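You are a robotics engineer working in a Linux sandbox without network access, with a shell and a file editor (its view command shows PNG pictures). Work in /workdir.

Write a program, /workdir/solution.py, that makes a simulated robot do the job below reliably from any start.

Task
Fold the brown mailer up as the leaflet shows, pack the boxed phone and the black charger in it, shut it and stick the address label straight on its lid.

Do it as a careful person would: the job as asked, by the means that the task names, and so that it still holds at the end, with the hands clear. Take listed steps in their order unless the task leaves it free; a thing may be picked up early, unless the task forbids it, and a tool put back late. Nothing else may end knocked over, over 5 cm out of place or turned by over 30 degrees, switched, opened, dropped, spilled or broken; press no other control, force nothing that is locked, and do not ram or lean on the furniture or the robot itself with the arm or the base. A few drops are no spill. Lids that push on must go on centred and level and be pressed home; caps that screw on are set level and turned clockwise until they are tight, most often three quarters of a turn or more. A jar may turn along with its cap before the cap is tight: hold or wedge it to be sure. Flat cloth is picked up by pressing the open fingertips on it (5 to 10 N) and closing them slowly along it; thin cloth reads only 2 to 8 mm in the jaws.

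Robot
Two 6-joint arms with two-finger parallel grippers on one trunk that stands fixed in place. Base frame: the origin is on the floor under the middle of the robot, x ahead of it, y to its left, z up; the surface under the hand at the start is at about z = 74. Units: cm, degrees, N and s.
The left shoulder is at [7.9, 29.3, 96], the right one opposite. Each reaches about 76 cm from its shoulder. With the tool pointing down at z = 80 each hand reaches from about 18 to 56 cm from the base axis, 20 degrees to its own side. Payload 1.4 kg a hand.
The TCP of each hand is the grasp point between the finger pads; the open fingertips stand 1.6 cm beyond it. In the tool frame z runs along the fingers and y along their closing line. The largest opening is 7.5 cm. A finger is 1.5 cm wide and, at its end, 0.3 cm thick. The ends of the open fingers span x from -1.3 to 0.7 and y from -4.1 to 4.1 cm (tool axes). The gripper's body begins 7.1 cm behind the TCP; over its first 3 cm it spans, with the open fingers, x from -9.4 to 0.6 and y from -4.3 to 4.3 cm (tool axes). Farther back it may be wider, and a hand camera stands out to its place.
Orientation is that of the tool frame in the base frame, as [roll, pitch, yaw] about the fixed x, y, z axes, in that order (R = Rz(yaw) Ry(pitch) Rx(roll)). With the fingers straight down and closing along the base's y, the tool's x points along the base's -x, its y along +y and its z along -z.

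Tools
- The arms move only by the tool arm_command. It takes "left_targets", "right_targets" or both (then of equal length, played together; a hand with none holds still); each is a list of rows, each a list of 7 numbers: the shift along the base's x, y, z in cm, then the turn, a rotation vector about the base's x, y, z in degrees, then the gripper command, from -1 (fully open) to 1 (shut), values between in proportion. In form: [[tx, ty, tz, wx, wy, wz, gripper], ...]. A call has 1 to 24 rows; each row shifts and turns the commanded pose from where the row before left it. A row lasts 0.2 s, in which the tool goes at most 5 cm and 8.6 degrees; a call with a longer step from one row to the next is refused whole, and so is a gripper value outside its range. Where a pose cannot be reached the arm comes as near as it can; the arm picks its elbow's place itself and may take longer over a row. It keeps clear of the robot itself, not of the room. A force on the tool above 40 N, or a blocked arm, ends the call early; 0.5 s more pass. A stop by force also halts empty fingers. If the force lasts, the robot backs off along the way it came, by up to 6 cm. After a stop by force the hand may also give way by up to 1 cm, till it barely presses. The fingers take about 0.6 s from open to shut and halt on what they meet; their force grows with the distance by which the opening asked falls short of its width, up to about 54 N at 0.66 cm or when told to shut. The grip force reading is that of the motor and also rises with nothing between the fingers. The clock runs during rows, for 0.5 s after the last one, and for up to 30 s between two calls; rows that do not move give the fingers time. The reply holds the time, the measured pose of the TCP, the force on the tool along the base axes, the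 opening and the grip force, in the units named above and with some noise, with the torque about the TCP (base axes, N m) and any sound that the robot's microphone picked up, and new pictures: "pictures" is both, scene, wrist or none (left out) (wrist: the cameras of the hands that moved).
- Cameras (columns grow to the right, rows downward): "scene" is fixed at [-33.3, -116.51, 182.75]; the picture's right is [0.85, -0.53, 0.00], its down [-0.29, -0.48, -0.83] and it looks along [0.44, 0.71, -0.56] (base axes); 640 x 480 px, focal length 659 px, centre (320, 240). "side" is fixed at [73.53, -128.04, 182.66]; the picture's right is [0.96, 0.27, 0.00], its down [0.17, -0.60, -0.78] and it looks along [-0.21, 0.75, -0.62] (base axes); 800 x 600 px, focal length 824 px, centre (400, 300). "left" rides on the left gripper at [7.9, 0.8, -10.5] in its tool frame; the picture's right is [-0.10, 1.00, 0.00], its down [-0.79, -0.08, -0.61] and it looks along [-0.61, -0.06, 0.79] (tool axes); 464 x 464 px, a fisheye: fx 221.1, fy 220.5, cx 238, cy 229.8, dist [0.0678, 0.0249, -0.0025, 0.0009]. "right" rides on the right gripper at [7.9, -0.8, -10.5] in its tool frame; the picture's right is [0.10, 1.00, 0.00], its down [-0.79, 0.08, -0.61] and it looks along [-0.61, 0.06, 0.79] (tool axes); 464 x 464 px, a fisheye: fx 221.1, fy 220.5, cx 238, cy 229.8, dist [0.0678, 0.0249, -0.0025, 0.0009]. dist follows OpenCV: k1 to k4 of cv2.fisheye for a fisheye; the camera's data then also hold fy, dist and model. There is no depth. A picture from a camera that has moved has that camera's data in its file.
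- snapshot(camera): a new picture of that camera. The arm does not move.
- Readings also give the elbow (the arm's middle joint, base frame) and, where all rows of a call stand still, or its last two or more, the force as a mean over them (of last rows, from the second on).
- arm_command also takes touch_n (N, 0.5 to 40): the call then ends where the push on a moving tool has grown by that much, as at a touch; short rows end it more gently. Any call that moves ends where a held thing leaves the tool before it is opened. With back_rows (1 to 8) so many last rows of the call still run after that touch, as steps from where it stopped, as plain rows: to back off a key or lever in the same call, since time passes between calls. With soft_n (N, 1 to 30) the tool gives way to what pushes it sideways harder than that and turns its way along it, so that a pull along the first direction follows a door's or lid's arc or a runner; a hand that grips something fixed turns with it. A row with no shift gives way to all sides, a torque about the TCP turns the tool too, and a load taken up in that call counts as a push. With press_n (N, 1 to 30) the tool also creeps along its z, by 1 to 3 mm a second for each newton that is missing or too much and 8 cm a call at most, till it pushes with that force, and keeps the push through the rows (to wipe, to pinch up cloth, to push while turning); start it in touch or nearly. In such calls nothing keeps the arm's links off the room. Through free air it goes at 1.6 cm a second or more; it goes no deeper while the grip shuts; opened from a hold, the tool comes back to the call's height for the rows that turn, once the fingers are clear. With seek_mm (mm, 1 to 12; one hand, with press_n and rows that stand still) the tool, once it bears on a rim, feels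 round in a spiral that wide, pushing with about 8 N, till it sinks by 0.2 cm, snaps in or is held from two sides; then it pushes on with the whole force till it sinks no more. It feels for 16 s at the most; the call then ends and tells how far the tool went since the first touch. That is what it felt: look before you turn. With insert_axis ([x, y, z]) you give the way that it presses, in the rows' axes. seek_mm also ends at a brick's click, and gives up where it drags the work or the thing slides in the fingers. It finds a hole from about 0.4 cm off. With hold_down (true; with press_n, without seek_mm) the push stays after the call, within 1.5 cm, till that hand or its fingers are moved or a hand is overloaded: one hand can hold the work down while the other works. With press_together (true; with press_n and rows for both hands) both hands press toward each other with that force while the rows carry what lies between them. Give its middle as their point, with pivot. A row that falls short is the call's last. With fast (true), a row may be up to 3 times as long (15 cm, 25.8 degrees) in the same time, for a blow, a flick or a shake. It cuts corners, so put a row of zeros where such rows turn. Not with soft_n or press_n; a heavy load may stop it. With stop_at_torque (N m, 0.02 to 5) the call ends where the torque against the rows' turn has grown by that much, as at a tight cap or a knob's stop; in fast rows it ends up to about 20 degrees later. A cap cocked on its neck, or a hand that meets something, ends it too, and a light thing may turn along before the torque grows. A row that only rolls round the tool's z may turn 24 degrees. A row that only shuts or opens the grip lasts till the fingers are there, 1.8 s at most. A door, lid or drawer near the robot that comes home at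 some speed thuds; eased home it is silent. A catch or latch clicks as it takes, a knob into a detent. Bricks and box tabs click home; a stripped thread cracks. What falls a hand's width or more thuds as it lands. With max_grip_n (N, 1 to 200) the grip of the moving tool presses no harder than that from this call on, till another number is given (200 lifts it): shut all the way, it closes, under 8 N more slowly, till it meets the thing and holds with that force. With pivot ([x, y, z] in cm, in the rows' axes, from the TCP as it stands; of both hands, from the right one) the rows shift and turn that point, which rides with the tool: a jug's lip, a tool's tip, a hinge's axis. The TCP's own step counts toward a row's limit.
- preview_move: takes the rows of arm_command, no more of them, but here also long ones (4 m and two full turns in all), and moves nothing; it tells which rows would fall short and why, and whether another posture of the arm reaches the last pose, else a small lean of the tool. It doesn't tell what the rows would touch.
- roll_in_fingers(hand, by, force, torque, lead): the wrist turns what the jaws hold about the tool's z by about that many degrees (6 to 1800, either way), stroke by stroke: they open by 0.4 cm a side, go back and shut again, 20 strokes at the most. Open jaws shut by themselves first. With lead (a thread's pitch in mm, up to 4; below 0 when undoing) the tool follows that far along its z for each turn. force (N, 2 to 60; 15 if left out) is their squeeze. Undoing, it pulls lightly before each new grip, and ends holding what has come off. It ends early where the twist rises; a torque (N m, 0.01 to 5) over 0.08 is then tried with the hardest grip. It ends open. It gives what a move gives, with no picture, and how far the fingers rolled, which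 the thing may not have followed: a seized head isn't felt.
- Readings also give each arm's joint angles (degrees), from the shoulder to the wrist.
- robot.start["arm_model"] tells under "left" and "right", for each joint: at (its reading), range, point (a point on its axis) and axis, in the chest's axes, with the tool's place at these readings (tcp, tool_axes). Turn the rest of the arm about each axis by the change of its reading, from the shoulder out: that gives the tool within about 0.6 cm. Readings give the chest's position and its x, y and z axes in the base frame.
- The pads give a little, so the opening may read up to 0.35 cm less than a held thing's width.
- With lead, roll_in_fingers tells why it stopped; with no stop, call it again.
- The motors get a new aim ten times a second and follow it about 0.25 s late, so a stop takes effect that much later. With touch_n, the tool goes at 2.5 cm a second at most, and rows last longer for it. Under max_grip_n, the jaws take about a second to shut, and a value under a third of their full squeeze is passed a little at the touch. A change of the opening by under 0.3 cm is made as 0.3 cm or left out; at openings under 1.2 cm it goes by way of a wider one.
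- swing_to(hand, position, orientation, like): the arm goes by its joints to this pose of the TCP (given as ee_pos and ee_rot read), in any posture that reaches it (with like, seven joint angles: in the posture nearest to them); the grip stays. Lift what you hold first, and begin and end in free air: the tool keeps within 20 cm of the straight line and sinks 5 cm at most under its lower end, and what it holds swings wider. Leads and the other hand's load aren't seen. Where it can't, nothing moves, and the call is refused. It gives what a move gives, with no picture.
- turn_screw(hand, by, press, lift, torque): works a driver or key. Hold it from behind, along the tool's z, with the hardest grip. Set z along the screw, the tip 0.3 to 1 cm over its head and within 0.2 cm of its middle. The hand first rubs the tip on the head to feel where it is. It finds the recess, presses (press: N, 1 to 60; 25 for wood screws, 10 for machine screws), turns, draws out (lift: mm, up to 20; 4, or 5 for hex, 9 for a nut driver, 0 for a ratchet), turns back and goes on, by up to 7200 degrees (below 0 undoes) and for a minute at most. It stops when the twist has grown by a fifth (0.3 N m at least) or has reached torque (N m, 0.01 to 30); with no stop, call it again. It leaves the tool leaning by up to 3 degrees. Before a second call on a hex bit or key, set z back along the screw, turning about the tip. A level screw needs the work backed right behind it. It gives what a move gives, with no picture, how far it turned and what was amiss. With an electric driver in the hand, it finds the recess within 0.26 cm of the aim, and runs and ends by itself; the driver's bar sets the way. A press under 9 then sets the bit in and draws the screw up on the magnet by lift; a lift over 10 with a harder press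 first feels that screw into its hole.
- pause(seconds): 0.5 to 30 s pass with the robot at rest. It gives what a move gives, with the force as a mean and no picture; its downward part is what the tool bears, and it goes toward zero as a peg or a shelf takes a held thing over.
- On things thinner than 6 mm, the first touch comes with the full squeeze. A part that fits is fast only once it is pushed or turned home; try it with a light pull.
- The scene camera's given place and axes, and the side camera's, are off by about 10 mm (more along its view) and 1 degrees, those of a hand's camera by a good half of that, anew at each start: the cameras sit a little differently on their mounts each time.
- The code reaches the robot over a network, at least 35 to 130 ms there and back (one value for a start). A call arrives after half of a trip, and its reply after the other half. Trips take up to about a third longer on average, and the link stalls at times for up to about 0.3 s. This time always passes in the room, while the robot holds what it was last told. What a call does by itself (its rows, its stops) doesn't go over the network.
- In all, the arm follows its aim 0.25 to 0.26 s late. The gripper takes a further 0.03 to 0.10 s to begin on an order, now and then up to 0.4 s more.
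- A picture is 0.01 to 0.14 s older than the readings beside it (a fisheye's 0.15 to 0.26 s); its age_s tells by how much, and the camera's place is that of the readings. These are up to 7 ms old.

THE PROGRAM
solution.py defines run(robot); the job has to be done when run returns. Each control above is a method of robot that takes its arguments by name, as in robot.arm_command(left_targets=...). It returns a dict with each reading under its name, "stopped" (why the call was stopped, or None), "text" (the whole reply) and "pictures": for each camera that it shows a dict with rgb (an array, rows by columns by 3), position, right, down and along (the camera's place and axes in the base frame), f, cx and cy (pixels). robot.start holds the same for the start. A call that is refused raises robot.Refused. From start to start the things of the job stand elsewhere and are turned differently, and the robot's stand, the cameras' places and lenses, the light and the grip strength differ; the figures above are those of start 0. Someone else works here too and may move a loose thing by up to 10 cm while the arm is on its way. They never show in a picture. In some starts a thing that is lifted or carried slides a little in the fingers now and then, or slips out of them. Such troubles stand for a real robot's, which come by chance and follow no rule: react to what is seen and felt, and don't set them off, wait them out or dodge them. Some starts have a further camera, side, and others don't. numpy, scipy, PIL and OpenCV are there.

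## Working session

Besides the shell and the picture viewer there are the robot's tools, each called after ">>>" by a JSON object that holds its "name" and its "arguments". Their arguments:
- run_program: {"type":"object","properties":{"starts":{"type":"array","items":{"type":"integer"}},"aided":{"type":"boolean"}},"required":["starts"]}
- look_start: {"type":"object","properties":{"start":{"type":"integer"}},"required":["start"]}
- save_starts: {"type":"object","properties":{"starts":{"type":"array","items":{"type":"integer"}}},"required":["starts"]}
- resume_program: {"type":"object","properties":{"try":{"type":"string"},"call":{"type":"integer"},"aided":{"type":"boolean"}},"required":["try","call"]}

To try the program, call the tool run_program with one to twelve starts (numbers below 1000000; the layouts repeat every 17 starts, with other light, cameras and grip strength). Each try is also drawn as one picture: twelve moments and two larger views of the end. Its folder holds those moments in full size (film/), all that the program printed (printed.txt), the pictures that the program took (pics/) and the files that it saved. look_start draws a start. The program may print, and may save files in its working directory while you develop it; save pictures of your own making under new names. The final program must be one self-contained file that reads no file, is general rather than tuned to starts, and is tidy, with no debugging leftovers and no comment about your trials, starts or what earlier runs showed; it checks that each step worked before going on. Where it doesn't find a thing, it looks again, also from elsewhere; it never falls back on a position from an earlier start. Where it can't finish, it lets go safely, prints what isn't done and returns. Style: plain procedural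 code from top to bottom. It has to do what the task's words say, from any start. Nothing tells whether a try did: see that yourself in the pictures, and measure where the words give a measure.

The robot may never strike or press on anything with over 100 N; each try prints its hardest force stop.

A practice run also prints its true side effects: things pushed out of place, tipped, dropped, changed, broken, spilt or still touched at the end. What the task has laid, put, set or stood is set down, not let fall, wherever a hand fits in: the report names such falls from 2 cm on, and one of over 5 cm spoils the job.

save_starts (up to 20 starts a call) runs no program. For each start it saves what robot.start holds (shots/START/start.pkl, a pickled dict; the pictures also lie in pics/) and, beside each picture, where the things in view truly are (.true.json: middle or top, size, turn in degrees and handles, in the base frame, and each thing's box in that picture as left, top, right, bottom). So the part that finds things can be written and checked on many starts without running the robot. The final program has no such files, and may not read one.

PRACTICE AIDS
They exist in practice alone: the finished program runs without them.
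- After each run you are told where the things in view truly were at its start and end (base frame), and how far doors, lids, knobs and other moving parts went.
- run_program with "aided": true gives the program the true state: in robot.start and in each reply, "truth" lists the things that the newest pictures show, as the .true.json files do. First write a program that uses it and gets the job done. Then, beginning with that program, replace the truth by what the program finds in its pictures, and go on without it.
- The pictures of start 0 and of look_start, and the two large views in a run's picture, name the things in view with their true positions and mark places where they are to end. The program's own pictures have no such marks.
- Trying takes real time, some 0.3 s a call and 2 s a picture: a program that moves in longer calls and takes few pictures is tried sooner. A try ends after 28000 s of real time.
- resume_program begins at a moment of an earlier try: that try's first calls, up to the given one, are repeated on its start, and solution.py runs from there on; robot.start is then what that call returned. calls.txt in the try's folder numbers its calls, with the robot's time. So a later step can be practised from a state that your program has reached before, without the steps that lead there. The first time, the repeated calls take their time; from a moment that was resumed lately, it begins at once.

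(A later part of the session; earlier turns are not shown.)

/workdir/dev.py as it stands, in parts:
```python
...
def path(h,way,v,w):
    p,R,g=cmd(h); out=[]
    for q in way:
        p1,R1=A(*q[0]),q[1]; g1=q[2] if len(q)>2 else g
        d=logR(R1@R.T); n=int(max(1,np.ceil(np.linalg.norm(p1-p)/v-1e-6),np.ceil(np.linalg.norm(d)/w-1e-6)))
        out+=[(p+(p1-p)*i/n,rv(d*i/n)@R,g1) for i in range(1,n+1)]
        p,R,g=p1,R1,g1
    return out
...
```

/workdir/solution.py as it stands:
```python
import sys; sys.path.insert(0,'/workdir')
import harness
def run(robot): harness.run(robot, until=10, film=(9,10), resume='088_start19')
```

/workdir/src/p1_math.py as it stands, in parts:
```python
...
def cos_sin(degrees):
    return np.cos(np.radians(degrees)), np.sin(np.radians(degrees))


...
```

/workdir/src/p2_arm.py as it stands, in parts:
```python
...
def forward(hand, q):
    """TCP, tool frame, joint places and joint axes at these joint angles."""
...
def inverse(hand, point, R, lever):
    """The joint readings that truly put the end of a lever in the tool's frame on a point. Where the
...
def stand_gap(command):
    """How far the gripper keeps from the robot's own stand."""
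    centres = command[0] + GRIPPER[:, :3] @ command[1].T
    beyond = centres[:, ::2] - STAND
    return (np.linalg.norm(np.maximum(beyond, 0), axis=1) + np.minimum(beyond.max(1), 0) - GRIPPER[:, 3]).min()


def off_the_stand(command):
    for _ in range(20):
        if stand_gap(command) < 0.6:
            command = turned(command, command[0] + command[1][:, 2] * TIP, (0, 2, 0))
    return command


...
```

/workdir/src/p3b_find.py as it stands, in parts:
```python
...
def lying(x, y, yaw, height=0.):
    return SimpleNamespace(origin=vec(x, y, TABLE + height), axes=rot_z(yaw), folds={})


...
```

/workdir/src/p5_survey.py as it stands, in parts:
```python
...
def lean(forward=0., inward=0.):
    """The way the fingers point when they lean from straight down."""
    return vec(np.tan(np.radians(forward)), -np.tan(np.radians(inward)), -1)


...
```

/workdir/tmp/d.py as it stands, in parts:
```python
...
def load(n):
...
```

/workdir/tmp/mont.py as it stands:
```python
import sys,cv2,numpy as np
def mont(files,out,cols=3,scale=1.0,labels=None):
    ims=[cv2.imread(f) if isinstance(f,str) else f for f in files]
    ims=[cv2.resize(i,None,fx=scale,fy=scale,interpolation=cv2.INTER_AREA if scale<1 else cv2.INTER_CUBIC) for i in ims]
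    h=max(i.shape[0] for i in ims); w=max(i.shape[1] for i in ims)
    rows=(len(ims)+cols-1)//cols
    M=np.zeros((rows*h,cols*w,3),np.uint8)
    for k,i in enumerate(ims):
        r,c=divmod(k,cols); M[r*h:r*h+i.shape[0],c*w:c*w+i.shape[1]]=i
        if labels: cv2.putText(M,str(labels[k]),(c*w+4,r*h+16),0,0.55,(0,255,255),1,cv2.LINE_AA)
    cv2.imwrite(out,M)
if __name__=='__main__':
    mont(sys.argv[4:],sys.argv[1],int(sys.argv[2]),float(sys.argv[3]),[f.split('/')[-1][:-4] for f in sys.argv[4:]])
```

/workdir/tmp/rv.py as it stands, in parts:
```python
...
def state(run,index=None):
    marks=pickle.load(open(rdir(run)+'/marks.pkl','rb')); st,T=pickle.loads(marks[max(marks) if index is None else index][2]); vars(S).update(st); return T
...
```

>>> {"name": "resume_program", "arguments": {"try": "088_start19", "call": 355, "aided": true}}

```text
start 19: the program ran to its end; ended at 577 s after 80 calls; force stops 0; side effects: none; picture: runs/090_start19/film.png
truly, at the start (base frame, cm): brown mailer middle [29.8, 4.7, 74.1], turned -93.0 degrees; boxed phone middle [43.1, -32.0, 74.8], turned 93.0 degrees; brown mailer inside top [30.2, 4.7, 74.3], turned -93.0 degrees; black charger middle [24.7, -30.6, 75.0], turned 38.0 degrees; address label middle [39.6, 27.2, 81.5], turned -55.0 degrees; brown mailer right inner wall middle [28.8, -15.5, 74.1], turned to 0.0 degrees (shut 90.0, open 0.0); brown mailer right wall top middle [29.0, -12.0, 74.1], turned to 0.0 degrees (shut 90.0, open 0.0); brown mailer right back ear middle [37.7, -7.6, 74.1], turned to 0.0 degrees (shut 90.0, open 0.0); brown mailer front wall middle [21.1, 5.1, 74.1], turned to 0.0 degrees (shut 90.0, open 0.0); brown mailer right outer wall middle [29.2, -8.4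, 74.1], turned to -0.0 degrees (shut 90.0, open 0.0); brown mailer right lid wing middle [46.4, -7.2, 74.1], turned to 0.0 degrees (shut 90.0, open 0.0); brown mailer left front ear middle [21.8, 17.0, 74.1], turned to -0.0 degrees (shut 90.0, open 0.0); brown mailer left outer wall middle [30.4, 17.8, 74.1], turned to -0.0 degrees (shut 90.0, open 0.0); brown mailer back wall middle [38.4, 4.3, 74.1], turned to -0.0 degrees (shut 90.0, open 0.0); brown mailer right front ear middle [20.7, -6.8, 74.1], turned to -0.0 degrees (shut 90.0, open 0.0); brown mailer left wall top middle [30.5, 21.4, 74.1], turned to 0.0 degrees (shut 90.0, open 0.0)
truly, at the end (base frame, cm): brown mailer middle [29.8, 2.5, 77.8], turned -107.0 degrees; boxed phone middle [47.6, -31.1, 74.8], turned 0.0 degrees; brown mailer inside top [30.2, 2.4, 77.6], turned -107.0 degrees; black charger middle [36.0, -34.0, 75.0], turned 3.0 degrees; address label middle [39.6, 27.2, 81.5], turned -55.0 degrees; brown mailer right inner wall middle [30.2, -14.6, 83.8], turned to 1.4 degrees (shut 90.0, open 0.0); brown mailer left front ear middle [32.0, 11.4, 82.9], turned to 98.3 degrees (shut 90.0, open 0.0); brown mailer right wall top middle [28.9, -12.1, 81.6], turned to 5.7 degrees (shut 90.0, open 0.0); brown mailer left wall top middle [34.6, 18.5, 77.8], turned to 0.1 degrees (shut 90.0, open 0.0); brown mailer left outer wall middle [33.6, 15.1, 77.8], turned to -0.2 degrees (shut 90.0, open 0.0); brown mailer left inner wall middle [35.7, 21.9, 77.8], turned to 0.1 degrees (shut 90.0, open 0.0); brown mailer front wall middle [27.4, 3.2, 84.1], turned to 78.1 degrees (shut 90.0, open 0.0); brown mailer right front ear middle [26.6, -6.5, 82.8], turned to 89.3 degrees (shut 90.0, open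 0.0); brown mailer right outer wall middle [27.9, -9.4, 79.6], turned to 49.1 degrees (shut 90.0, open 0.0); brown mailer left back ear middle [39.4, 9.5, 76.6], turned to 92.5 degrees (shut 90.0, open 0.0); brown mailer right back ear middle [33.9, -8.6, 76.6], turned to 89.7 degrees (shut 90.0, open 0.0)
truly, parts that move: brown mailer right inner wall turns from 90 (shut) to 0 (open) degrees: 0 at the start, 0 to 14.7 on the way, 1.4 at the end; brown mailer right wall top turns from 90 (shut) to 0 (open) degrees: 0 at the start, 0 to 18.6 on the way, 5.7 at the end; brown mailer right back ear turns from 90 (shut) to 0 (open) degrees: 0 at the start, 0 to 90.8 on the way, 89.7 at the end; brown mailer front wall turns from 90 (shut) to 0 (open) degrees: 0 at the start, 0 to 78.3 on the way, 78.1 at the end; brown mailer right outer wall turns from 90 (shut) to 0 (open) degrees: -0 at the start, -0 to 89.2 on the way, 49.1 at the end; brown mailer right lid wing turns from 90 (shut) to 0 (open) degrees: 0 at the start, -3.1 to 0.5 on the way, -1.1 at the end; brown mailer left front ear turns from 90 (shut) to 0 (open) degrees: -0 at the start, -0 to 98.6 on the way, 98.3 at the end; brown mailer left outer wall turns from 90 (shut) to 0 (open) degrees: -0 at the start, -0.2 to 7.8 on the way, -0.2 at the end
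Trouble trying to roll the right side in: the right hand did not get to its place
TROUBLE roll the right side in the mailer was not found
end roll the right side in M(29.8,2.5,-17,t41) bw=42 fw=78 lbe=92 lfe=98 rbe=90 rfe=89 row=49 rwt=6
```

```bash
cd /workdir; cat runs/090_start19/log.txt | sed 's/  */ /g; s/hold_back_wall_up:[0-9]*>//' | cut -c1-230 | sed -n 12,40p; python dry.py 9 10 33.7,-2.1,-7 37,0,0 33,-6,5 40,-8,0
```

```text
#375 turn_back_wall:54>let_go:63 L[5.2 9.7 4.5] w0.2 F[-2 1 1] R[-0. 9.8 10.6] w4.0 F[ 1 -1 -2] M(33.7,-1.9,-7,t0) bw=51 fw=78 lbe=91 lfe=98 rbe=90 rfe=82
#377 turn_back_wall:56 L[2.4 9.7 3.3] w0.2 F[0 0 4] R[-0. 9.8 10.6] w4.0 F[ 0 0 -1] M(33.7,-1.9,-7,t0) bw=91 fw=78 lbe=90 lfe=98 rbe=90 rfe=82
#379 look:58>rise:43 R[-0.2 10.2 13.4] w4.0 F[ 1 0 -2] 
#380 look:60 L[2.4 9.7 3.3] w0.2 F[ 1 -1 3] R[-3.1 17.3 18.6] w0.0 F[-3 0 -1] M(33.7,-1.9,-7,t0) bw=91 fw=78 lbe=90 lfe=98 rbe=90 rfe=82
 LOOK 34.1,-1.9,-7 z-0.1 m0.70 bk=90 fw=78 lbe=93 lfe=99 rbe=90 rfe=82 | T M(33.7,-1.9,-7,t0) bw=91 fw=78 lbe=90 lfe=98 rbe=90 rfe=82
#383 fold_side:244>raise_side:207 L[ 2.3 10.1 3.3] w0.2 F[ 1 -2 2] R[-3. 17.4 18.6] w0.0 F[-2 0 -2] M(33.7,-1.8,-7,t8) bw=92 fw=78 lbe=90 lfe=98 low=8 rbe=90 rfe=82
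#385 fold_side:244>raise_side:208 L[ 2.3 10.1 3.3] w0.2 F[ 0 -2 2] R[-1.1 22.8 4.2] w6.0 F[1 0 0] M(33.7,-1.8,-7,t8) bw=92 fw=78 lbe=90 lfe=98 low=8 rbe=90 rfe=82
#387 fold_side:244>raise_side:209 L[ 2.3 10.2 3.3] w0.2 F[ 0 -2 3] R[-1.4 19.7 3.7] w6.0 F[-1 -2 2] M(33.7,-1.8,-8,t8) bw=92 fw=78 lbe=90 lfe=98 low=8 rbe=90 rfe=82
#389 fold_side:244>raise_side:210 L[ 2.2 10. 3.3] w0.2 F[0 3 3] R[-1.2 14.8 9.7] w6.0 F[ 3 -1 -2] M(33.7,-1.4,-7,t0) bw=92 fw=78 lbe=91 lfe=98 rbe=90 rfe=82 riw=8 row=41 rwt=9
#391 fold_side:244>raise_side:212 L[ 2.4 10.9 3.2] w0.2 F[0 4 4] R[-0.7 3.7 11.8] w6.0 F[-2 -3 1] M(34.5,-0.6,-5,t0) bw=92 fw=78 l=-4 lbe=92 lfe=98 rbe=90 rfe=89 riw=15 row=41 rwt=19
#393 fold_side:244>raise_side:213 L[ 2.3 10.5 3.2] w0.2 F[-1 3 4] R[-1. 18.4 18.3] w6.0 F[-2 1 -2] M(34.3,-1.1,-5,t0) bw=92 fw=78 lbe=91 lfe=98 rbe=90 rfe=89 row=41 rwt=19
#395 fold_side:248>roll_side:227 L[ 2.3 10.4 3.3] w0.2 F[0 2 2] R[-1.3 21.3 6.9] w1.9 F[0 0 0] M(34.2,-1.2,-5,t0) bw=92 fw=78 lbe=90 lfe=98 rbe=90 rfe=89 row=41 rwt=6
#397 fold_side:248>roll_side:228 L[ 2.3 10.4 3.3] w0.2 F[0 3 4] R[-1.9 10.4 7.6] w7.0 F[-1 -2 2] SHORT row 12 (row 12: the arm would meet the robot's body; short by 0.5 cm and 0.0 degrees) M(34.2,-1.2,-5,t0) bw=92 fw=78 lbe=90 lfe
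#399 fold_side:248>roll_side:228 L[ 2.3 10.4 3.3] w0.2 F[0 3 3] R[-1.9 10.4 7.6] w7.0 F[-1 -2 2] SHORT row 1 (row 1: the arm would meet the robot's body; short by 1.3 cm and 4.0 degrees) M(34.2,-1.2,-5,t0) bw=92 fw=78 lbe=90 lfe=9
#401 fold_side:248>roll_side:228 L[ 2.3 10.4 3.3] w0.2 F[0 3 4] R[-1.9 10.3 7.5] w6.7 F[-2 -3 2] SHORT row 1 (row 1: the arm would meet the robot's body; short by 2.0 cm and 8.0 degrees) M(34.2,-1.2,-5,t0) bw=92 fw=78 lbe=91 lfe=9
#403 fold_side:248>roll_side:228 L[ 2.3 10.4 3.3] w0.2 F[0 3 3] R[-1.9 10.3 7.5] w6.3 F[ 1 -3 1] SHORT row 1 (row 1: the arm would meet the robot's body; short by 2.6 cm and 9.0 degrees) M(34.2,-1.2,-5,t0) bw=92 fw=78 lbe=91 lfe=9
#405 fold_side:248>roll_side:228 L[ 2.3 10.4 3.3] w0.2 F[-1 3 4] R[-1.9 10.3 7.5] w6.0 F[-1 -2 1] SHORT row 1 (row 1: the arm would meet the robot's body; short by 2.9 cm and 9.0 degrees) M(34.2,-1.2,-5,t0) bw=92 fw=78 lbe=91 lfe=
#407 fold_side:248>roll_side:228 L[ 2.3 10.4 3.3] w0.2 F[0 2 3] R[-1.8 10.3 7.5] w6.0 F[-2 -2 0] SHORT row 1 (row 1: the arm would meet the robot's body; short by 3.3 cm and 9.0 degrees) M(34.2,-1.2,-5,t0) bw=92 fw=78 lbe=91 lfe=9
#409 fold_side:248>roll_side:228 L[ 2.3 10.4 3.3] w0.2 F[-1 2 2] R[-1.8 10.3 7.5] w6.0 F[-2 -2 0] SHORT row 1 (row 1: the arm would meet the robot's body; short by 3.0 cm and 9.0 degrees) M(34.2,-1.2,-5,t0) bw=92 fw=78 lbe=91 lfe=
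Trouble trying to roll the right side in: the right hand did not get to its place
#411 back_off:45>let_go:61 L[ 2.4 10.5 3.3] w0.2 F[-1 1 1] R[-1.8 10.3 7.5] w6.0 F[ 0 -1 1] M(34.2,-1.2,-5,t0) bw=92 fw=78 lbe=91 lfe=98 rbe=90 rfe=89 riw=7 rlw=-3 row=89 rwt=12
#413 back_off:45>let_go:62 L[ 2.4 10.4 3.4] w4.0 F[0 1 0] R[-1.9 10.3 7.5] w6.0 F[-1 0 0] M(32.4,1.2,-8,t1) bw=46 fw=78 lbe=94 lfe=98 rbe=90 rfe=89 rlw=-3 row=79 rwt=7
#415 back_off:45>let_go:63 L[-2. 10.3 10.3] w4.0 F[ 1 -1 -1] R[-1.8 10.3 7.5] w6.0 F[0 0 0] M(32.4,1.3,-8,t1) bw=46 fw=78 lbe=92 lfe=98 rbe=90 rfe=89 row=79 rwt=7
#417 back_off:45>let_go:61 L[-2. 10.3 10.3] w4.0 F[ 1 0 -1] R[-1.8 10.3 7.5] w6.0 F[ 0 -1 0] SHORT row 1 (row 1: the arm would meet the robot's body; short by 0.6 cm and 0.0 degrees) M(32.4,1.3,-8,t1) bw=46 fw=78 lbe=92 lfe=98 rbe
#419 back_off:45>let_go:62 L[-2. 10.3 10.3] w4.0 F[ 1 -1 -1] R[-1.9 10.2 7.5] w4.0 F[ 0 -2 1] M(32.4,1.3,-8,t0) bw=46 fw=78 lbe=92 lfe=98 rbe=90 rfe=89 row=76 rwt=7
#421 back_off:45>let_go:63 L[-2.1 10.3 10.3] w4.0 F[ 1 -1 -1] R[-4.3 15.6 13. ] w4.0 F[ 0 2 -1] M(29.5,2.7,-17,t36) bw=42 fw=78 lbe=92 lfe=98 rbe=90 rfe=89 row=49 rwt=6
#423 look:58>rise:43 L[-2.3 10.7 13.4] w4.0 F[-1 0 -2] R[-4.6 15.9 13.6] w4.0 F[ 0 1 -1] 
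#424 side_locked:254>look:60 L[-3.2 17.2 19. ] w0.0 F[-3 1 -2] R[-3.2 17.4 18.9] w0.0 F[-1 -2 -1] M(29.8,2.5,-17,t41) bw=42 fw=78 lbe=92 lfe=98 rbe=90 rfe=89 row=49 rwt=6
#428 side_locked:254>look:60 L[-5.9 20.1 21.7] w0.0 F[ 1 -1 1] R[-5.9 19.8 21.6] w0.0 F[ 1 1 -1] M(29.8,2.5,-17,t41) bw=42 fw=78 lbe=92 lfe=98 rbe=90 rfe=89 row=49 rwt=6
33.7,-2.1,-7 let_go:63 stand 6.0; roll_side:227 stand 4.0; roll_side:228 stand 4.0; roll_side:230 stand 2.0; roll_side:231 stand 2.0; roll_side:232 stand 2.0; hold_wall:191 stand 2.0; raise_side:207 stand 4.0; raise_side:212 arms 0.0
37,0,0 
33,-6,5 let_go:63 stand 10.0; roll_side:227 stand 4.0; roll_side:228 stand 4.0; roll_side:230 stand 4.0; roll_side:231 stand 4.0; roll_side:232 stand 4.0
40,-8,0 
```

```bash
cd /workdir; cat > tmp/q1.py <<'E'
import sys,pickle; sys.path[:0]=['/workdir','/workdir/tmp']
from harness import *
import rv
rv.state('090',9)
S.mailer=lying(34.1,-1.9,-7)
hand='right'
def pose(angle, tilt, opening, push=3., top=(9.5, 6.65)):
    c, s = cos_sin(angle)
    point = (-1.5, top[0] + 4.3 * c + 0.45 * s, top[1] + 4.3 * s - 0.45 * c)
    return aim(hand, point, lean(22 / cos_sin(tilt)[0] ** 0.8, tilt), FRONT, opening, IN, vec(0, -s, c) * push)
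for a in [(100,55,7,2),(120,55,7),(135,52,7),(150,46,6.7),(165,40,6.4),(180,32,6)]:
    c=pose(*a); c2=off_the_stand(c); cen=c2[0]+GRIPPER[:7,:3]@c2[1].T
    q=inverse(hand,c2[0],c2[1],np.zeros(3))[0]; P=forward(hand,q)[2]
    d=P[2]-P[1]; t=np.clip((cen-P[1])@d/(d@d),0,1)
    print(a,round(stand_gap(c),2),round(stand_gap(c2),2),'cam',cen[1],'upper',(np.linalg.norm(cen-P[1]-t[:,None]*d,axis=1)-GRIPPER[:7,3]-3.8).min().round(1),'q',q.round(), 'elbow',P[2],'wrist',P[3],P[4])
E
python tmp/q1.py; cat tmp/rv.py; grep -n "SHORT" runs/08*/log.txt | grep body | cut -c1-250 | head
```

```text
(100, 55, 7, 2) 0.53 1.05 cam [ 16.91 -19.2   88.33] upper 10.1 q [  7.  13. 159. -30.  48.  41.] elbow [ 13.77 -29.05 121.76] wrist [ 23.2  -27.91  98.39] [ 30.82 -26.99  94.99]
(120, 55, 7) 0.16 0.66 cam [ 16.93 -17.77  87.8 ] upper 10.4 q [ 11.  15. 159. -34.  51.  44.] elbow [ 14.83 -28.32 121.47] wrist [ 23.16 -26.75  97.71] [ 30.78 -25.31  94.5 ]
(135, 52, 7) 0.06 1.08 cam [ 17.22 -16.75  88.09] upper 11.1 q [ 14.  15. 156. -27.  56.  44.] elbow [ 14.54 -27.9  121.52] wrist [ 24.05 -25.58  98.27] [ 31.4  -23.78  94.62]
(150, 46, 6.7) 0.17 0.7 cam [ 16.96 -15.63  87.81] upper 11.3 q [ 18.  13. 155. -22.  63.  43.] elbow [ 13.35 -27.57 121.78] wrist [ 24.03 -24.07  99.19] [ 31.11 -21.73  95.34]
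(165, 40, 6.4) 0.11 0.66 cam [ 16.96 -14.66  87.76] upper 12.0 q [ 22.  12. 152. -15.  70.  42.] elbow [ 12.88 -27.21 121.84] wrist [ 24.6  -22.46 100.02] [ 31.28 -19.76  95.71]
(180, 32, 6) 0.16 0.72 cam [ 16.97 -13.65  87.83] upper 12.9 q [ 26.  12. 148.  -5.  79.  41.] elbow [ 12.55 -26.74 121.87] wrist [ 25.39 -20.36 101.12] [ 31.5  -17.32  96.22]
# replay recorded views: for n,step,where,hand,view,mailer,truth in views(run)
import sys,pickle,glob,time; sys.path[:0]=['/workdir/src','/workdir','/workdir/tmp']
from harness import *
from mont import mont
def rdir(run): return sorted(glob.glob(f'/workdir/runs/{run}*'))[0]
def state(run,index=None):
    marks=pickle.load(open(rdir(run)+'/marks.pkl','rb')); st,T=pickle.loads(marks[max(marks) if index is None else index][2]); vars(S).update(st); return T
def records(run):
    f=open(rdir(run)+'/views.pkl','rb')
    try:
        while 1: yield pickle.load(f)
    except EOFError: return
def view_of(rec):
    n,step,wh,hand,pic,reading,err,mailer,T=rec
    S.reading=reading; S.error=err; S.robot=SimpleNamespace(snapshot=lambda camera:{'pictures':{hand:pic}}); v=photograph(hand); v.rgb=pic['rgb']; v.n=n; return v
def draw(v,m,col=(0,255,255),k=2):
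    im=cv2.resize(v.rgb[...,::-1],None,fx=k,fy=k,interpolation=cv2.INTER_CUBIC)
    _,p,h,_=placed_edges(m.origin,m.axes,m.folds,v.position)
    for a,b in zip(project(v,p-h*.5),project(v,p+h*.5)): cv2.line(im,((a+.5)*k).astype(int),((b+.5)*k).astype(int),col,1)
    return im[::-1,::-1].copy()
runs/081_start36/log.txt:37:#62  R[ 0.1 12.9 0.4] w0.0 F[1 0 6]   SHORT row 1 (row 1: the arm would meet the robot's body; short by 0.5 cm and 1.0 degrees) 
runs/081_start36/log.txt:38:#63  R[ 0.1 12.9 0.4] w0.0 F[0 0 5]   SHORT row 1 (row 1: the arm would meet the robot's body; short by 1.2 cm and 8.0 degrees) 
runs/081_start37/log.txt:36:#61  R[-0.2 12.8 2. ] w0.0 F[1 0 1]   SHORT row 3 (row 3: the arm would meet the robot's body; short by 0.7 cm and 0.0 degrees) 
runs/081_start39/log.txt:27:#52  L[-0.1 12.4 1.9] w0.0 F[-1 0 0]   SHORT row 3 (row 3: the arm would meet the robot's body; short by 0.6 cm and 0.0 degrees) 
runs/081_start39/log.txt:28:#53  L[-2.7 3.1 5.7] w0.0 F[0 0 2]   SHORT row 14 (row 14: the arm would meet the robot's body; short by 2.5 cm and 0.0 degrees) 
```

```bash
cd /workdir; cat tmp/m5.py; cat tmp/t.py; ls runs | tail -30 | tr '\n' ' '; python -c "
import pickle,sys; sys.path[:0]=['/workdir/src']
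d=pickle.load(open('tmp/surveys.pkl','rb')); print(type(d), list(d) if isinstance(d,dict) else len(d))"; df -h /workdir | tail -1
```

```text
from rv import *
import p6_handle
out=pickle.load(open('/workdir/tmp/surveys.pkl','rb')); ims=[]
for k in sorted(out):
    o=out[k]; vars(S).update(o); S.error={h:np.zeros(15) for h in HANDS}; plan_room()
    im=np.zeros((100,150,3),np.uint8); im[S.free]=(60,120,170); im[S.mat]=(200,100,0); im[S.zone]+=40
    im[blank_area(S.place,0)]=(120,170,210); res=[]
    for name in ('charger','phone'):
        im[area(S.things[name],SIZE[name],0)]=255
        if in_the_way(name):
            got={}
            def pk(n,t,a): got['g']=find_grasp(n,t,a); return got['g']
            p6_handle.pick=pk; p6_handle.go=p6_handle.grip=p6_handle.rise=lambda *a,**k:0; p6_handle.holding=lambda n:1; S.command={'right':(vec(0,0,0),np.eye(3),0)}
            try: set_aside(name)
            except Exception as e: res.append(repr(e))
            im[area(S.things[name],SIZE[name],0)]=(0,255,0); res+=[name,got['g'],S.things[name].origin[:2],in_the_way(name)]
        else: res+=[find_grasp(name,PACKING_TILTS)]
    print(k,S.place.origin[:2],*res); ims.append(im[::-1,::-1].copy())
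mont(ims,'/workdir/tmp/a.png',4,2.6,sorted(out))
import sys,pickle,json,glob; sys.path.insert(0,'/workdir')
from lib import *
def truth(n):
    T={}
    for p in glob.glob(f'/workdir/shots/{n}/pics/*.true.json'):
        for x in json.load(open(p))['things']: T[x['name']]=x
    return T
if __name__=='__main__':
  st=pickle.load(open('/workdir/shots/0/start.pkl','rb')); arm=Arm(st['arm_model']['left'])
  print(arm.rng,arm.pt,arm.ax,arm.tcp,arm.at)
  for n in range(17):
    T_=truth(n); L=T_['address label']; Q=Rz(L['yaw']+90); c=A(*L['centre']); out=[]
    for az in (-45,0,45):
      for pitch in (15,30,45,60):
        best=None
        for side in (1,-1):
            co,si=cs(pitch); R=Q@Rz(az)@tool((co,0,-si),(0,side,0)); P=c+Q@A(-3.4,0,0.3); p=P-R[:,2]*1.6
            q,e=arm.ik(p,R); W=arm.fk(q)[2]
            if e<.2 and platform(p,R)>.5:
                d=np.linalg.norm((W[4]-A(7.9,29.3,0))[:2])
                best=f'{d:.0f}'
        out.append(best or '--')
      out.append('|')
    print(n,L['centre'],L['yaw'],' '.join(out))
071_start0 072_start0 073_start0 074_start0 075_start0 076_start0 077_start0 078_start0 079_start0 080_start18 080_start21 080_start25 080_start28 080_start31 080_start33 081_start34 081_start36 081_start37 081_start39 082_start34 083_start19 083_start34 084_start19 085_start19 085_start34 086_start34 087_start19 088_start19 089_start19 090_start19 <class 'dict'> [1, 4, 8, 11, 14, 16, 0, 2, 3, 5]
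/dev/vda        252G  3.8G   78G   5% /
```

```bash
cd /workdir; python - <<'E'
import ast
src=open('steps.py').read(); t=ast.parse(src); last={}
for n in t.body:
    if isinstance(n,ast.FunctionDef): last[n.name]=n
for k in ('pack','flap_pose','flap_hold','flap_leave','wing','flap_fold','tuck','lid_home','label_pose','away','D','lidpt'):
    if k in last: print(ast.get_source_segment(src,last[k])); print()
print(list(last))
E
grep -n "HU\|^def D\|^def Z\|^def T" steps.py lib.py | head -20; for r in 055 056 063 075 077 078 079; do echo "--- $r"; cat runs/${r}_start0/solution.py; done
```

```text
def pack(h,name,wid,hh,z0,lam=8,fw=0,v=0):
    t=s.v['truth'][name]; c=A(*t['centre']); yaw=(t['yaw']+60)%180-60
    R=Rz(yaw)@tool(Z(lam,0),(-1,0,0)); P=A(c[0],c[1],74.2); p=P-R[:,2]*1.6
    go(h,[(p+UP*9,R,-1)],v=5,w=8); go(h,(p,R,-1),hold=1); go(h,(p,R,1),hold=4,max_grip_n=200,say='grip'); go(h,(p+UP*2.5,R,1),v=1.5)
    E=lambda z,w=0,u=0,v=v:T(h,(u,v,z),Z(fw,lam),x=O,w=w)
    go(h,[E(3,u=-2,v=22),E(10,u=-2,v=21),E(9.5,u=-2),E(8.5)],v=3,w=8,hold=1); snap(h); go(h,E(z0+.2),v=1.5,hold=1,say='in'); snap(h); print(tip(h))
    go(h,E(z0+.2,wid+.5),hold=3); go(h,[E(9,wid+.5),E(12,wid+.5,u=-3),E(13,u=-4,v=24,w=7.5)],v=3); look('packed'); print(s.v['truth'][name])

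def flap_pose(h,fold,phi,w=0,P=0,lam=30,v=4.8,sd=2.8):
    """pinch on the flap with the lid folded by fold and the flap by phi"""
    Q1=Ry(-fold); Q2=Ry(-fold-phi); c,n=cs(lam)
    return T(h,A(HU,v,HZ)+Q1@A(0,0,10.5)+Q2@A(0,0,sd),Q2@A(0,-n,-c),x=O,w=w,F=Q1@A(0,0,-P))

def flap_hold(g):
    go(g,[flap_pose(g,-1.5,5,5,v=v) for v in (22,4.8)],v=4,w=8,hold=1); grip(g,1,n=5,max_grip_n=200); go(g,flap_pose(g,-1.5,5,0,4),v=1,hold=1,say='flap')

def flap_leave(g):
    grip(g,G(4),n=3); go(g,flap_pose(g,-1.5,5,4,v=22),v=4)

def wing(h,z0=12.5,lam=58):
    def W(a,w,F=0,r=3.7,c=.7):
        co,n=cs(a); return T(h,(HU+.2-r*n+c*co,8.63+r*co+c*n,z0),Z(0,lam),x=O,w=w,f=FR,F=A(-co,-n,0)*F)
    t=W(0,2,c=2.5); far=W(0,2,r=10,c=2.5)
    go(h,[hover(far,6),far,t],v=4,w=8,hold=1); snap('side','ready')
    go(h,[W(a,w,F) for a,w,F in ((0,2,0),(20,3,1.5),(40,5,2),(60,6.5,2.5),(80,7,2.5),(100,7,3))],v=1,hold=1); snap('side','100'); print(tip(h,FR),tip(OT[h]))
    go(h,[W(a,w,F) for a,w,F in ((120,6,3),(135,4.5,2),(150,3,1),(165,2,0))],v=.8,hold=1); snap('side','165'); print(tip(h,FR),tip(OT[h]))
    go(h,T(h,(HU,5,z0),Z(0,lam),x=O,w=0),v=.5,hold=4,say='pinch'); snap('side','pinched')
    go(h,[W(a,w) for a,w in ((165,2),(140,4.5),(120,6.5),(90,7.5),(70,7.5))]+[W(60,7.5,r=9)],v=1.5); snap('side','free')

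def flap_fold(h,back=40,phi=115):
    go(h,[flap_pose(h,-back*k,phi*k,0,4) for k in np.linspace(0,1,13)[1:]],w=8,hold=1,say='folded'); snap('side','folded')
    go(h,[flap_pose(h,-back+(back-5)*k,phi+(55-phi)*k,0,4-3*k) for k in np.linspace(0,1,7)[1:]],w=8,hold=1); snap('side','back')
    grip(h,G(4),n=3); p,R=meas(h); go(h,(p-R[:,2]*5,R,G(4))); look('rest')

def tuck(h,lam=22):
    def C(fold,phi,fw,w,sd=4.2,N=1.5,off=.3):
        Q1=Ry(-fold); Q2=Ry(-fold-phi)
        return T(h,A(HU,0,HZ)+Q1@A(0,0,10.5)+Q2@A(off,0,sd),D(fw,lam),x=O,w=w,f=FR,F=(0,0,-N))
    t=C(0,52,12,7,N=0,off=1.5); go(h,[(t[0]+A(-3,-6,1),)+t[1:],t],v=3,w=8,hold=1); snap('side','ready')
    for way in (((0,60,10,7,4.4,0),(2,80,7,7,4.2,.3),(6,102,4,6.5,4.2,.5)),((18,108,4,4.8),(32,114,6,4.6)),((46,120,12,4.4),),((56,120,18,4.4),(63,118,24,4.4)),((72,106,30,4.4,2.6),(80,100,30,4,1.3))):
        go(h,[C(*a) for a in way],v=1,hold=1); snap('side',str(way[-1])); print(tip(h,FR))
    up(h,7); snap('side','free')

def lid_home(h,lam=22):
    def C(fold,fw,w,r=6.4,N=1.5):
        c,n=cs(fold); return T(h,(HU-r*n+.3*c,0,HZ+r*c+.3*n),D(fw,lam),x=O,w=w,f=BK,F=(0,0,-N))
    go(h,[C(65,22,5.5),C(67,18,7.5)],v=1,hold=1); snap('side','open')
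    go(h,[C(75,14,7.5,7),C(83,10,7.5,7.5,2),C(90,8,7.5,8,3)],v=.7,hold=1,say='90'); snap('side','90')
    go(h,C(90,8,7.5,8,9),v=.7,hold=2,say='press'); snap('side','press')
    go(h,[C(90,8,7.5,8,1),C(70,8,7.5,8,0),C(40,8,7.5,10,0)],v=.7,hold=1); snap('side','free')
    s.robot.pause(seconds=10); snap('side','later')

def label_pose(h,c,Q,pitch,az,w,depth=1.4,dz=0,du=0,side=-1,back=0):
    R=Q@Ry(pitch)@Rz(az)@tool((1,0,0),(0,side,0)); P=c+Q@A(-4.6+depth+du,-2.,dz)
    return P-R[:,2]*(1.6+back),R,G(w)

def away(h):
    go(h,T(h,(-2,32,20),Z(10,0),w=7.5),v=5,w=8.5)

def D(psi,lam):
    c,n=cs(psi); cl,nl=cs(lam); return n,-c*nl,-c*cl

['lift_edge', 'front_start', 'front_push', 'front_flat', 'arc', 'backpose', 'back_set', 'front_chord', 'front_over', 'front_ear', 'press', 'back_up', 'turn', 'side_up', 'side_roll', 'wall_hold', 'let_go', 'pack', 'away', 'flap_pose', 'flap_hold', 'flap_leave', 'wing', 'flap_fold', 'D', 'backstop', 'tuck', 'shut', 'lid_home', 'label_pose', 'label_pick', 'FF', 'lab']
steps.py:244:HU,HZ=5.42,6.65
steps.py:248:    return T(h,A(HU,v,HZ)+Q1@A(0,0,10.5)+Q2@A(0,0,sd),Q2@A(0,-n,-c),x=O,w=w,F=Q1@A(0,0,-P))
steps.py:255:        co,n=cs(a); return T(h,(HU+.2-r*n+c*co,8.63+r*co+c*n,z0),Z(0,lam),x=O,w=w,f=FR,F=A(-co,-n,0)*F)
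steps.py:260:    go(h,T(h,(HU,5,z0),Z(0,lam),x=O,w=0),v=.5,hold=4,say='pinch'); snap('side','pinched')
steps.py:266:def D(psi,lam):
steps.py:274:        return T(h,A(HU,-2,HZ)+Q1@A(0,0,10.5)+Q2@A(off,0,sd),D(fw,40),x=O,F=Q2@A(-N,0,0))
steps.py:282:        return T(h,A(HU,-1,HZ)+Q1@A(0,0,10.5)+Q2@A(off,0,sd),D(fw,30),x=O,w=w,f=FR,F=Q2@A(-N,0,0)+Q1@A(-N,0,0))
steps.py:293:        return T(h,A(HU,0,HZ)+Q1@A(0,0,10.5)+Q2@A(off,0,sd),D(fw,lam),x=O,w=w,f=FR,F=(0,0,-N))
steps.py:300:        c,n=cs(fold); return T(h,(HU-r*n+.3*c,0,HZ+r*c+.3*n),D(fw,lam),x=O,w=w,f=BK,F=(0,0,-N))
lib.py:9:def T(h,P,z,x=(-1,0,0),w=0,f=None,F=None,m=None):
lib.py:21:def Z(fwd=0,inw=0):
--- 055
import sys; sys.path.insert(0,'/workdir')
from steps import *
def run(robot):
    init(robot); setM()
    flap_hold('left'); wing('right'); flap_hold('right'); flap_leave('left'); wing('left'); away('left'); flap_fold('right')
--- 056
import sys; sys.path.insert(0,'/workdir')
from steps import *
def run(robot):
    init(robot); setM()
    backstop('left'); tuck('right')
--- 063
import sys; sys.path.insert(0,'/workdir')
from steps import *
def run(robot):
    init(robot)
    lid_home('right')
--- 075
import sys; sys.path.insert(0,'/workdir')
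from steps import *
def run(robot):
    init(robot); h='left'; c=A(35.1,44.9,81.5); Q=Rz(-8)
    def P(p,dz=0,du=0,w=0,t=(0,0,0)):
        R=rv(Q@A(*t))@Q@Ry(p)@Rz(15)@tool((1,0,0),(0,-1,0)); co,n=cs(p); return c+Q@A(-1.53-1.5*co+du,-2,1.5*n+dz)-R[:,2]*1.6,R,G(w)
    def state(say):
        r=s.last; take(robot.snapshot(camera='side')); t=s.v['truth']['address label']; f=s.v['truth']['label feeder']
        print(say,'F',A(*r[h+'_contact_force']).round(0),A(*r[h+'_torque']).round(1),t['centre'],t['yaw'],t['foot_top_z'],f['centre'],f['tilt'],r[h+'_gripper_width'],r.get('heard'))
        return t['foot_top_z'][1]>85 or t['foot_top_z'][0]>82
    go(h,P(40,1.9,.4),hold=1); state('a')
    take(robot.pause(seconds=15))
    if state('15s'): return
    for t in ((-12,0,0),(-25,0,0),(12,0,0),(25,0,0),(0,0,-15),(0,0,15)):
        go(h,P(40,1.7,.3,t=t),hold=2)
        if state(str(t)): break
--- 077
import sys; sys.path.insert(0,'/workdir')
from steps import *
def run(robot):
    init(robot); h='left'; setM(); o,Q=frame(); Q=Q@Rz(-30)
    snap('side'); lab()
    for i in range(3): take(robot.pause(seconds=.5+i*i)); snap(h); lab()
    def P(p,dz=0,du=0,dv=0,w=0):
        R=Q@Ry(p)@Rz(15)@tool((1,0,0),(0,-1,0)); return o+Q@A(-3.2+du,-2+dv,6.8+dz)-R[:,2]*1.6,R,G(w)
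    go(h,[P(35,10,5,25),P(35,7)],v=3,hold=1); snap(h); lab()
    for dz in (5,4,3,2,1.2,.7):
        go(h,P(35,dz),v=1,hold=1); snap(h); lab()
    go(h,P(35,.7,w=3),v=1,hold=3); snap(h); lab()
    go(h,P(35,.7,-3,w=3),v=.5,hold=1,say='back'); snap(h); lab()
    go(h,P(35,6,-3,w=3),v=2,hold=1); snap(h); lab(); snap('side','end')
--- 078
import sys; sys.path.insert(0,'/workdir')
from steps import *
def run(robot):
    init(robot); h='left'; o,Q=frame(); Q=Q@Rz(-30)
    def P(p,dz=0,du=0,dv=0,w=0):
        R=Q@Ry(p)@Rz(15)@tool((1,0,0),(0,-1,0)); return o+Q@A(-3.2+du,-2+dv,6.8+dz)-R[:,2]*1.6,R,G(w)
    g='right'; E=lambda z,F=None,u=1.8,v=0:T(g,(u,v,z),Z(-8,32),x=(1,0,0) if 0 else O,F=F)
    go(g,[E(16,v=10),E(9)],v=4,w=8,hold=1); snap(g); lab()
    go(g,[E(6.7),E(6.7,(0,0,-6))],v=.6,hold=2,say='pin'); snap(g); lab()
    go(h,P(35,.7,w=1.5),v=1,hold=3); snap(g); lab()
    for du in (-1,-2,-3,-3.7):
        go(h,P(35,.7,du,w=1.5),v=.4,hold=1,say='back'); snap(g); lab()
    go(h,P(45,6,-4,w=3),v=2,hold=1); snap(g); lab()
    go(g,[E(6.7),E(11)],v=.6,hold=1); snap(g); lab(); snap('side','end')
--- 079
import sys; sys.path.insert(0,'/workdir')
from steps import *
def run(robot):
    init(robot); h='left'
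    p,R=meas(h); go(h,[(p+A(0,2,6),R,G(1.5)),(p+A(4,25,12),R,G(1.5))],v=3)
    g='right'; E=lambda z,F=None,u=1.8,v=0:T(g,(u,v,z),Z(8,22),x=O,F=F)
    go(g,[E(6.7),E(10)],v=.6,hold=1); snap(g); lab()
    take(robot.pause(seconds=3)); snap(g); lab()
    for u,v in ((0,0),(-3,0),(-2,3),(-2,-3),(2,3),(2,-3)):
        go(g,[E(8.5,u=u,v=v),E(6.7,u=u,v=v)],v=2); go(g,E(6.7,(0,0,-8),u,v),v=1,hold=2,say='p'); go(g,[E(6.7,u=u,v=v),E(9,u=u,v=v)],v=1.5); snap(g); lab()
    go(g,[E(6.7,u=0),E(6.7,(0,0,-3),0),E(6.7,(0,0,-3),0,5)],v=.7,hold=1,say='wipe'); go(g,E(11,u=0,v=4)); snap(g); lab(); snap('side','end')
```

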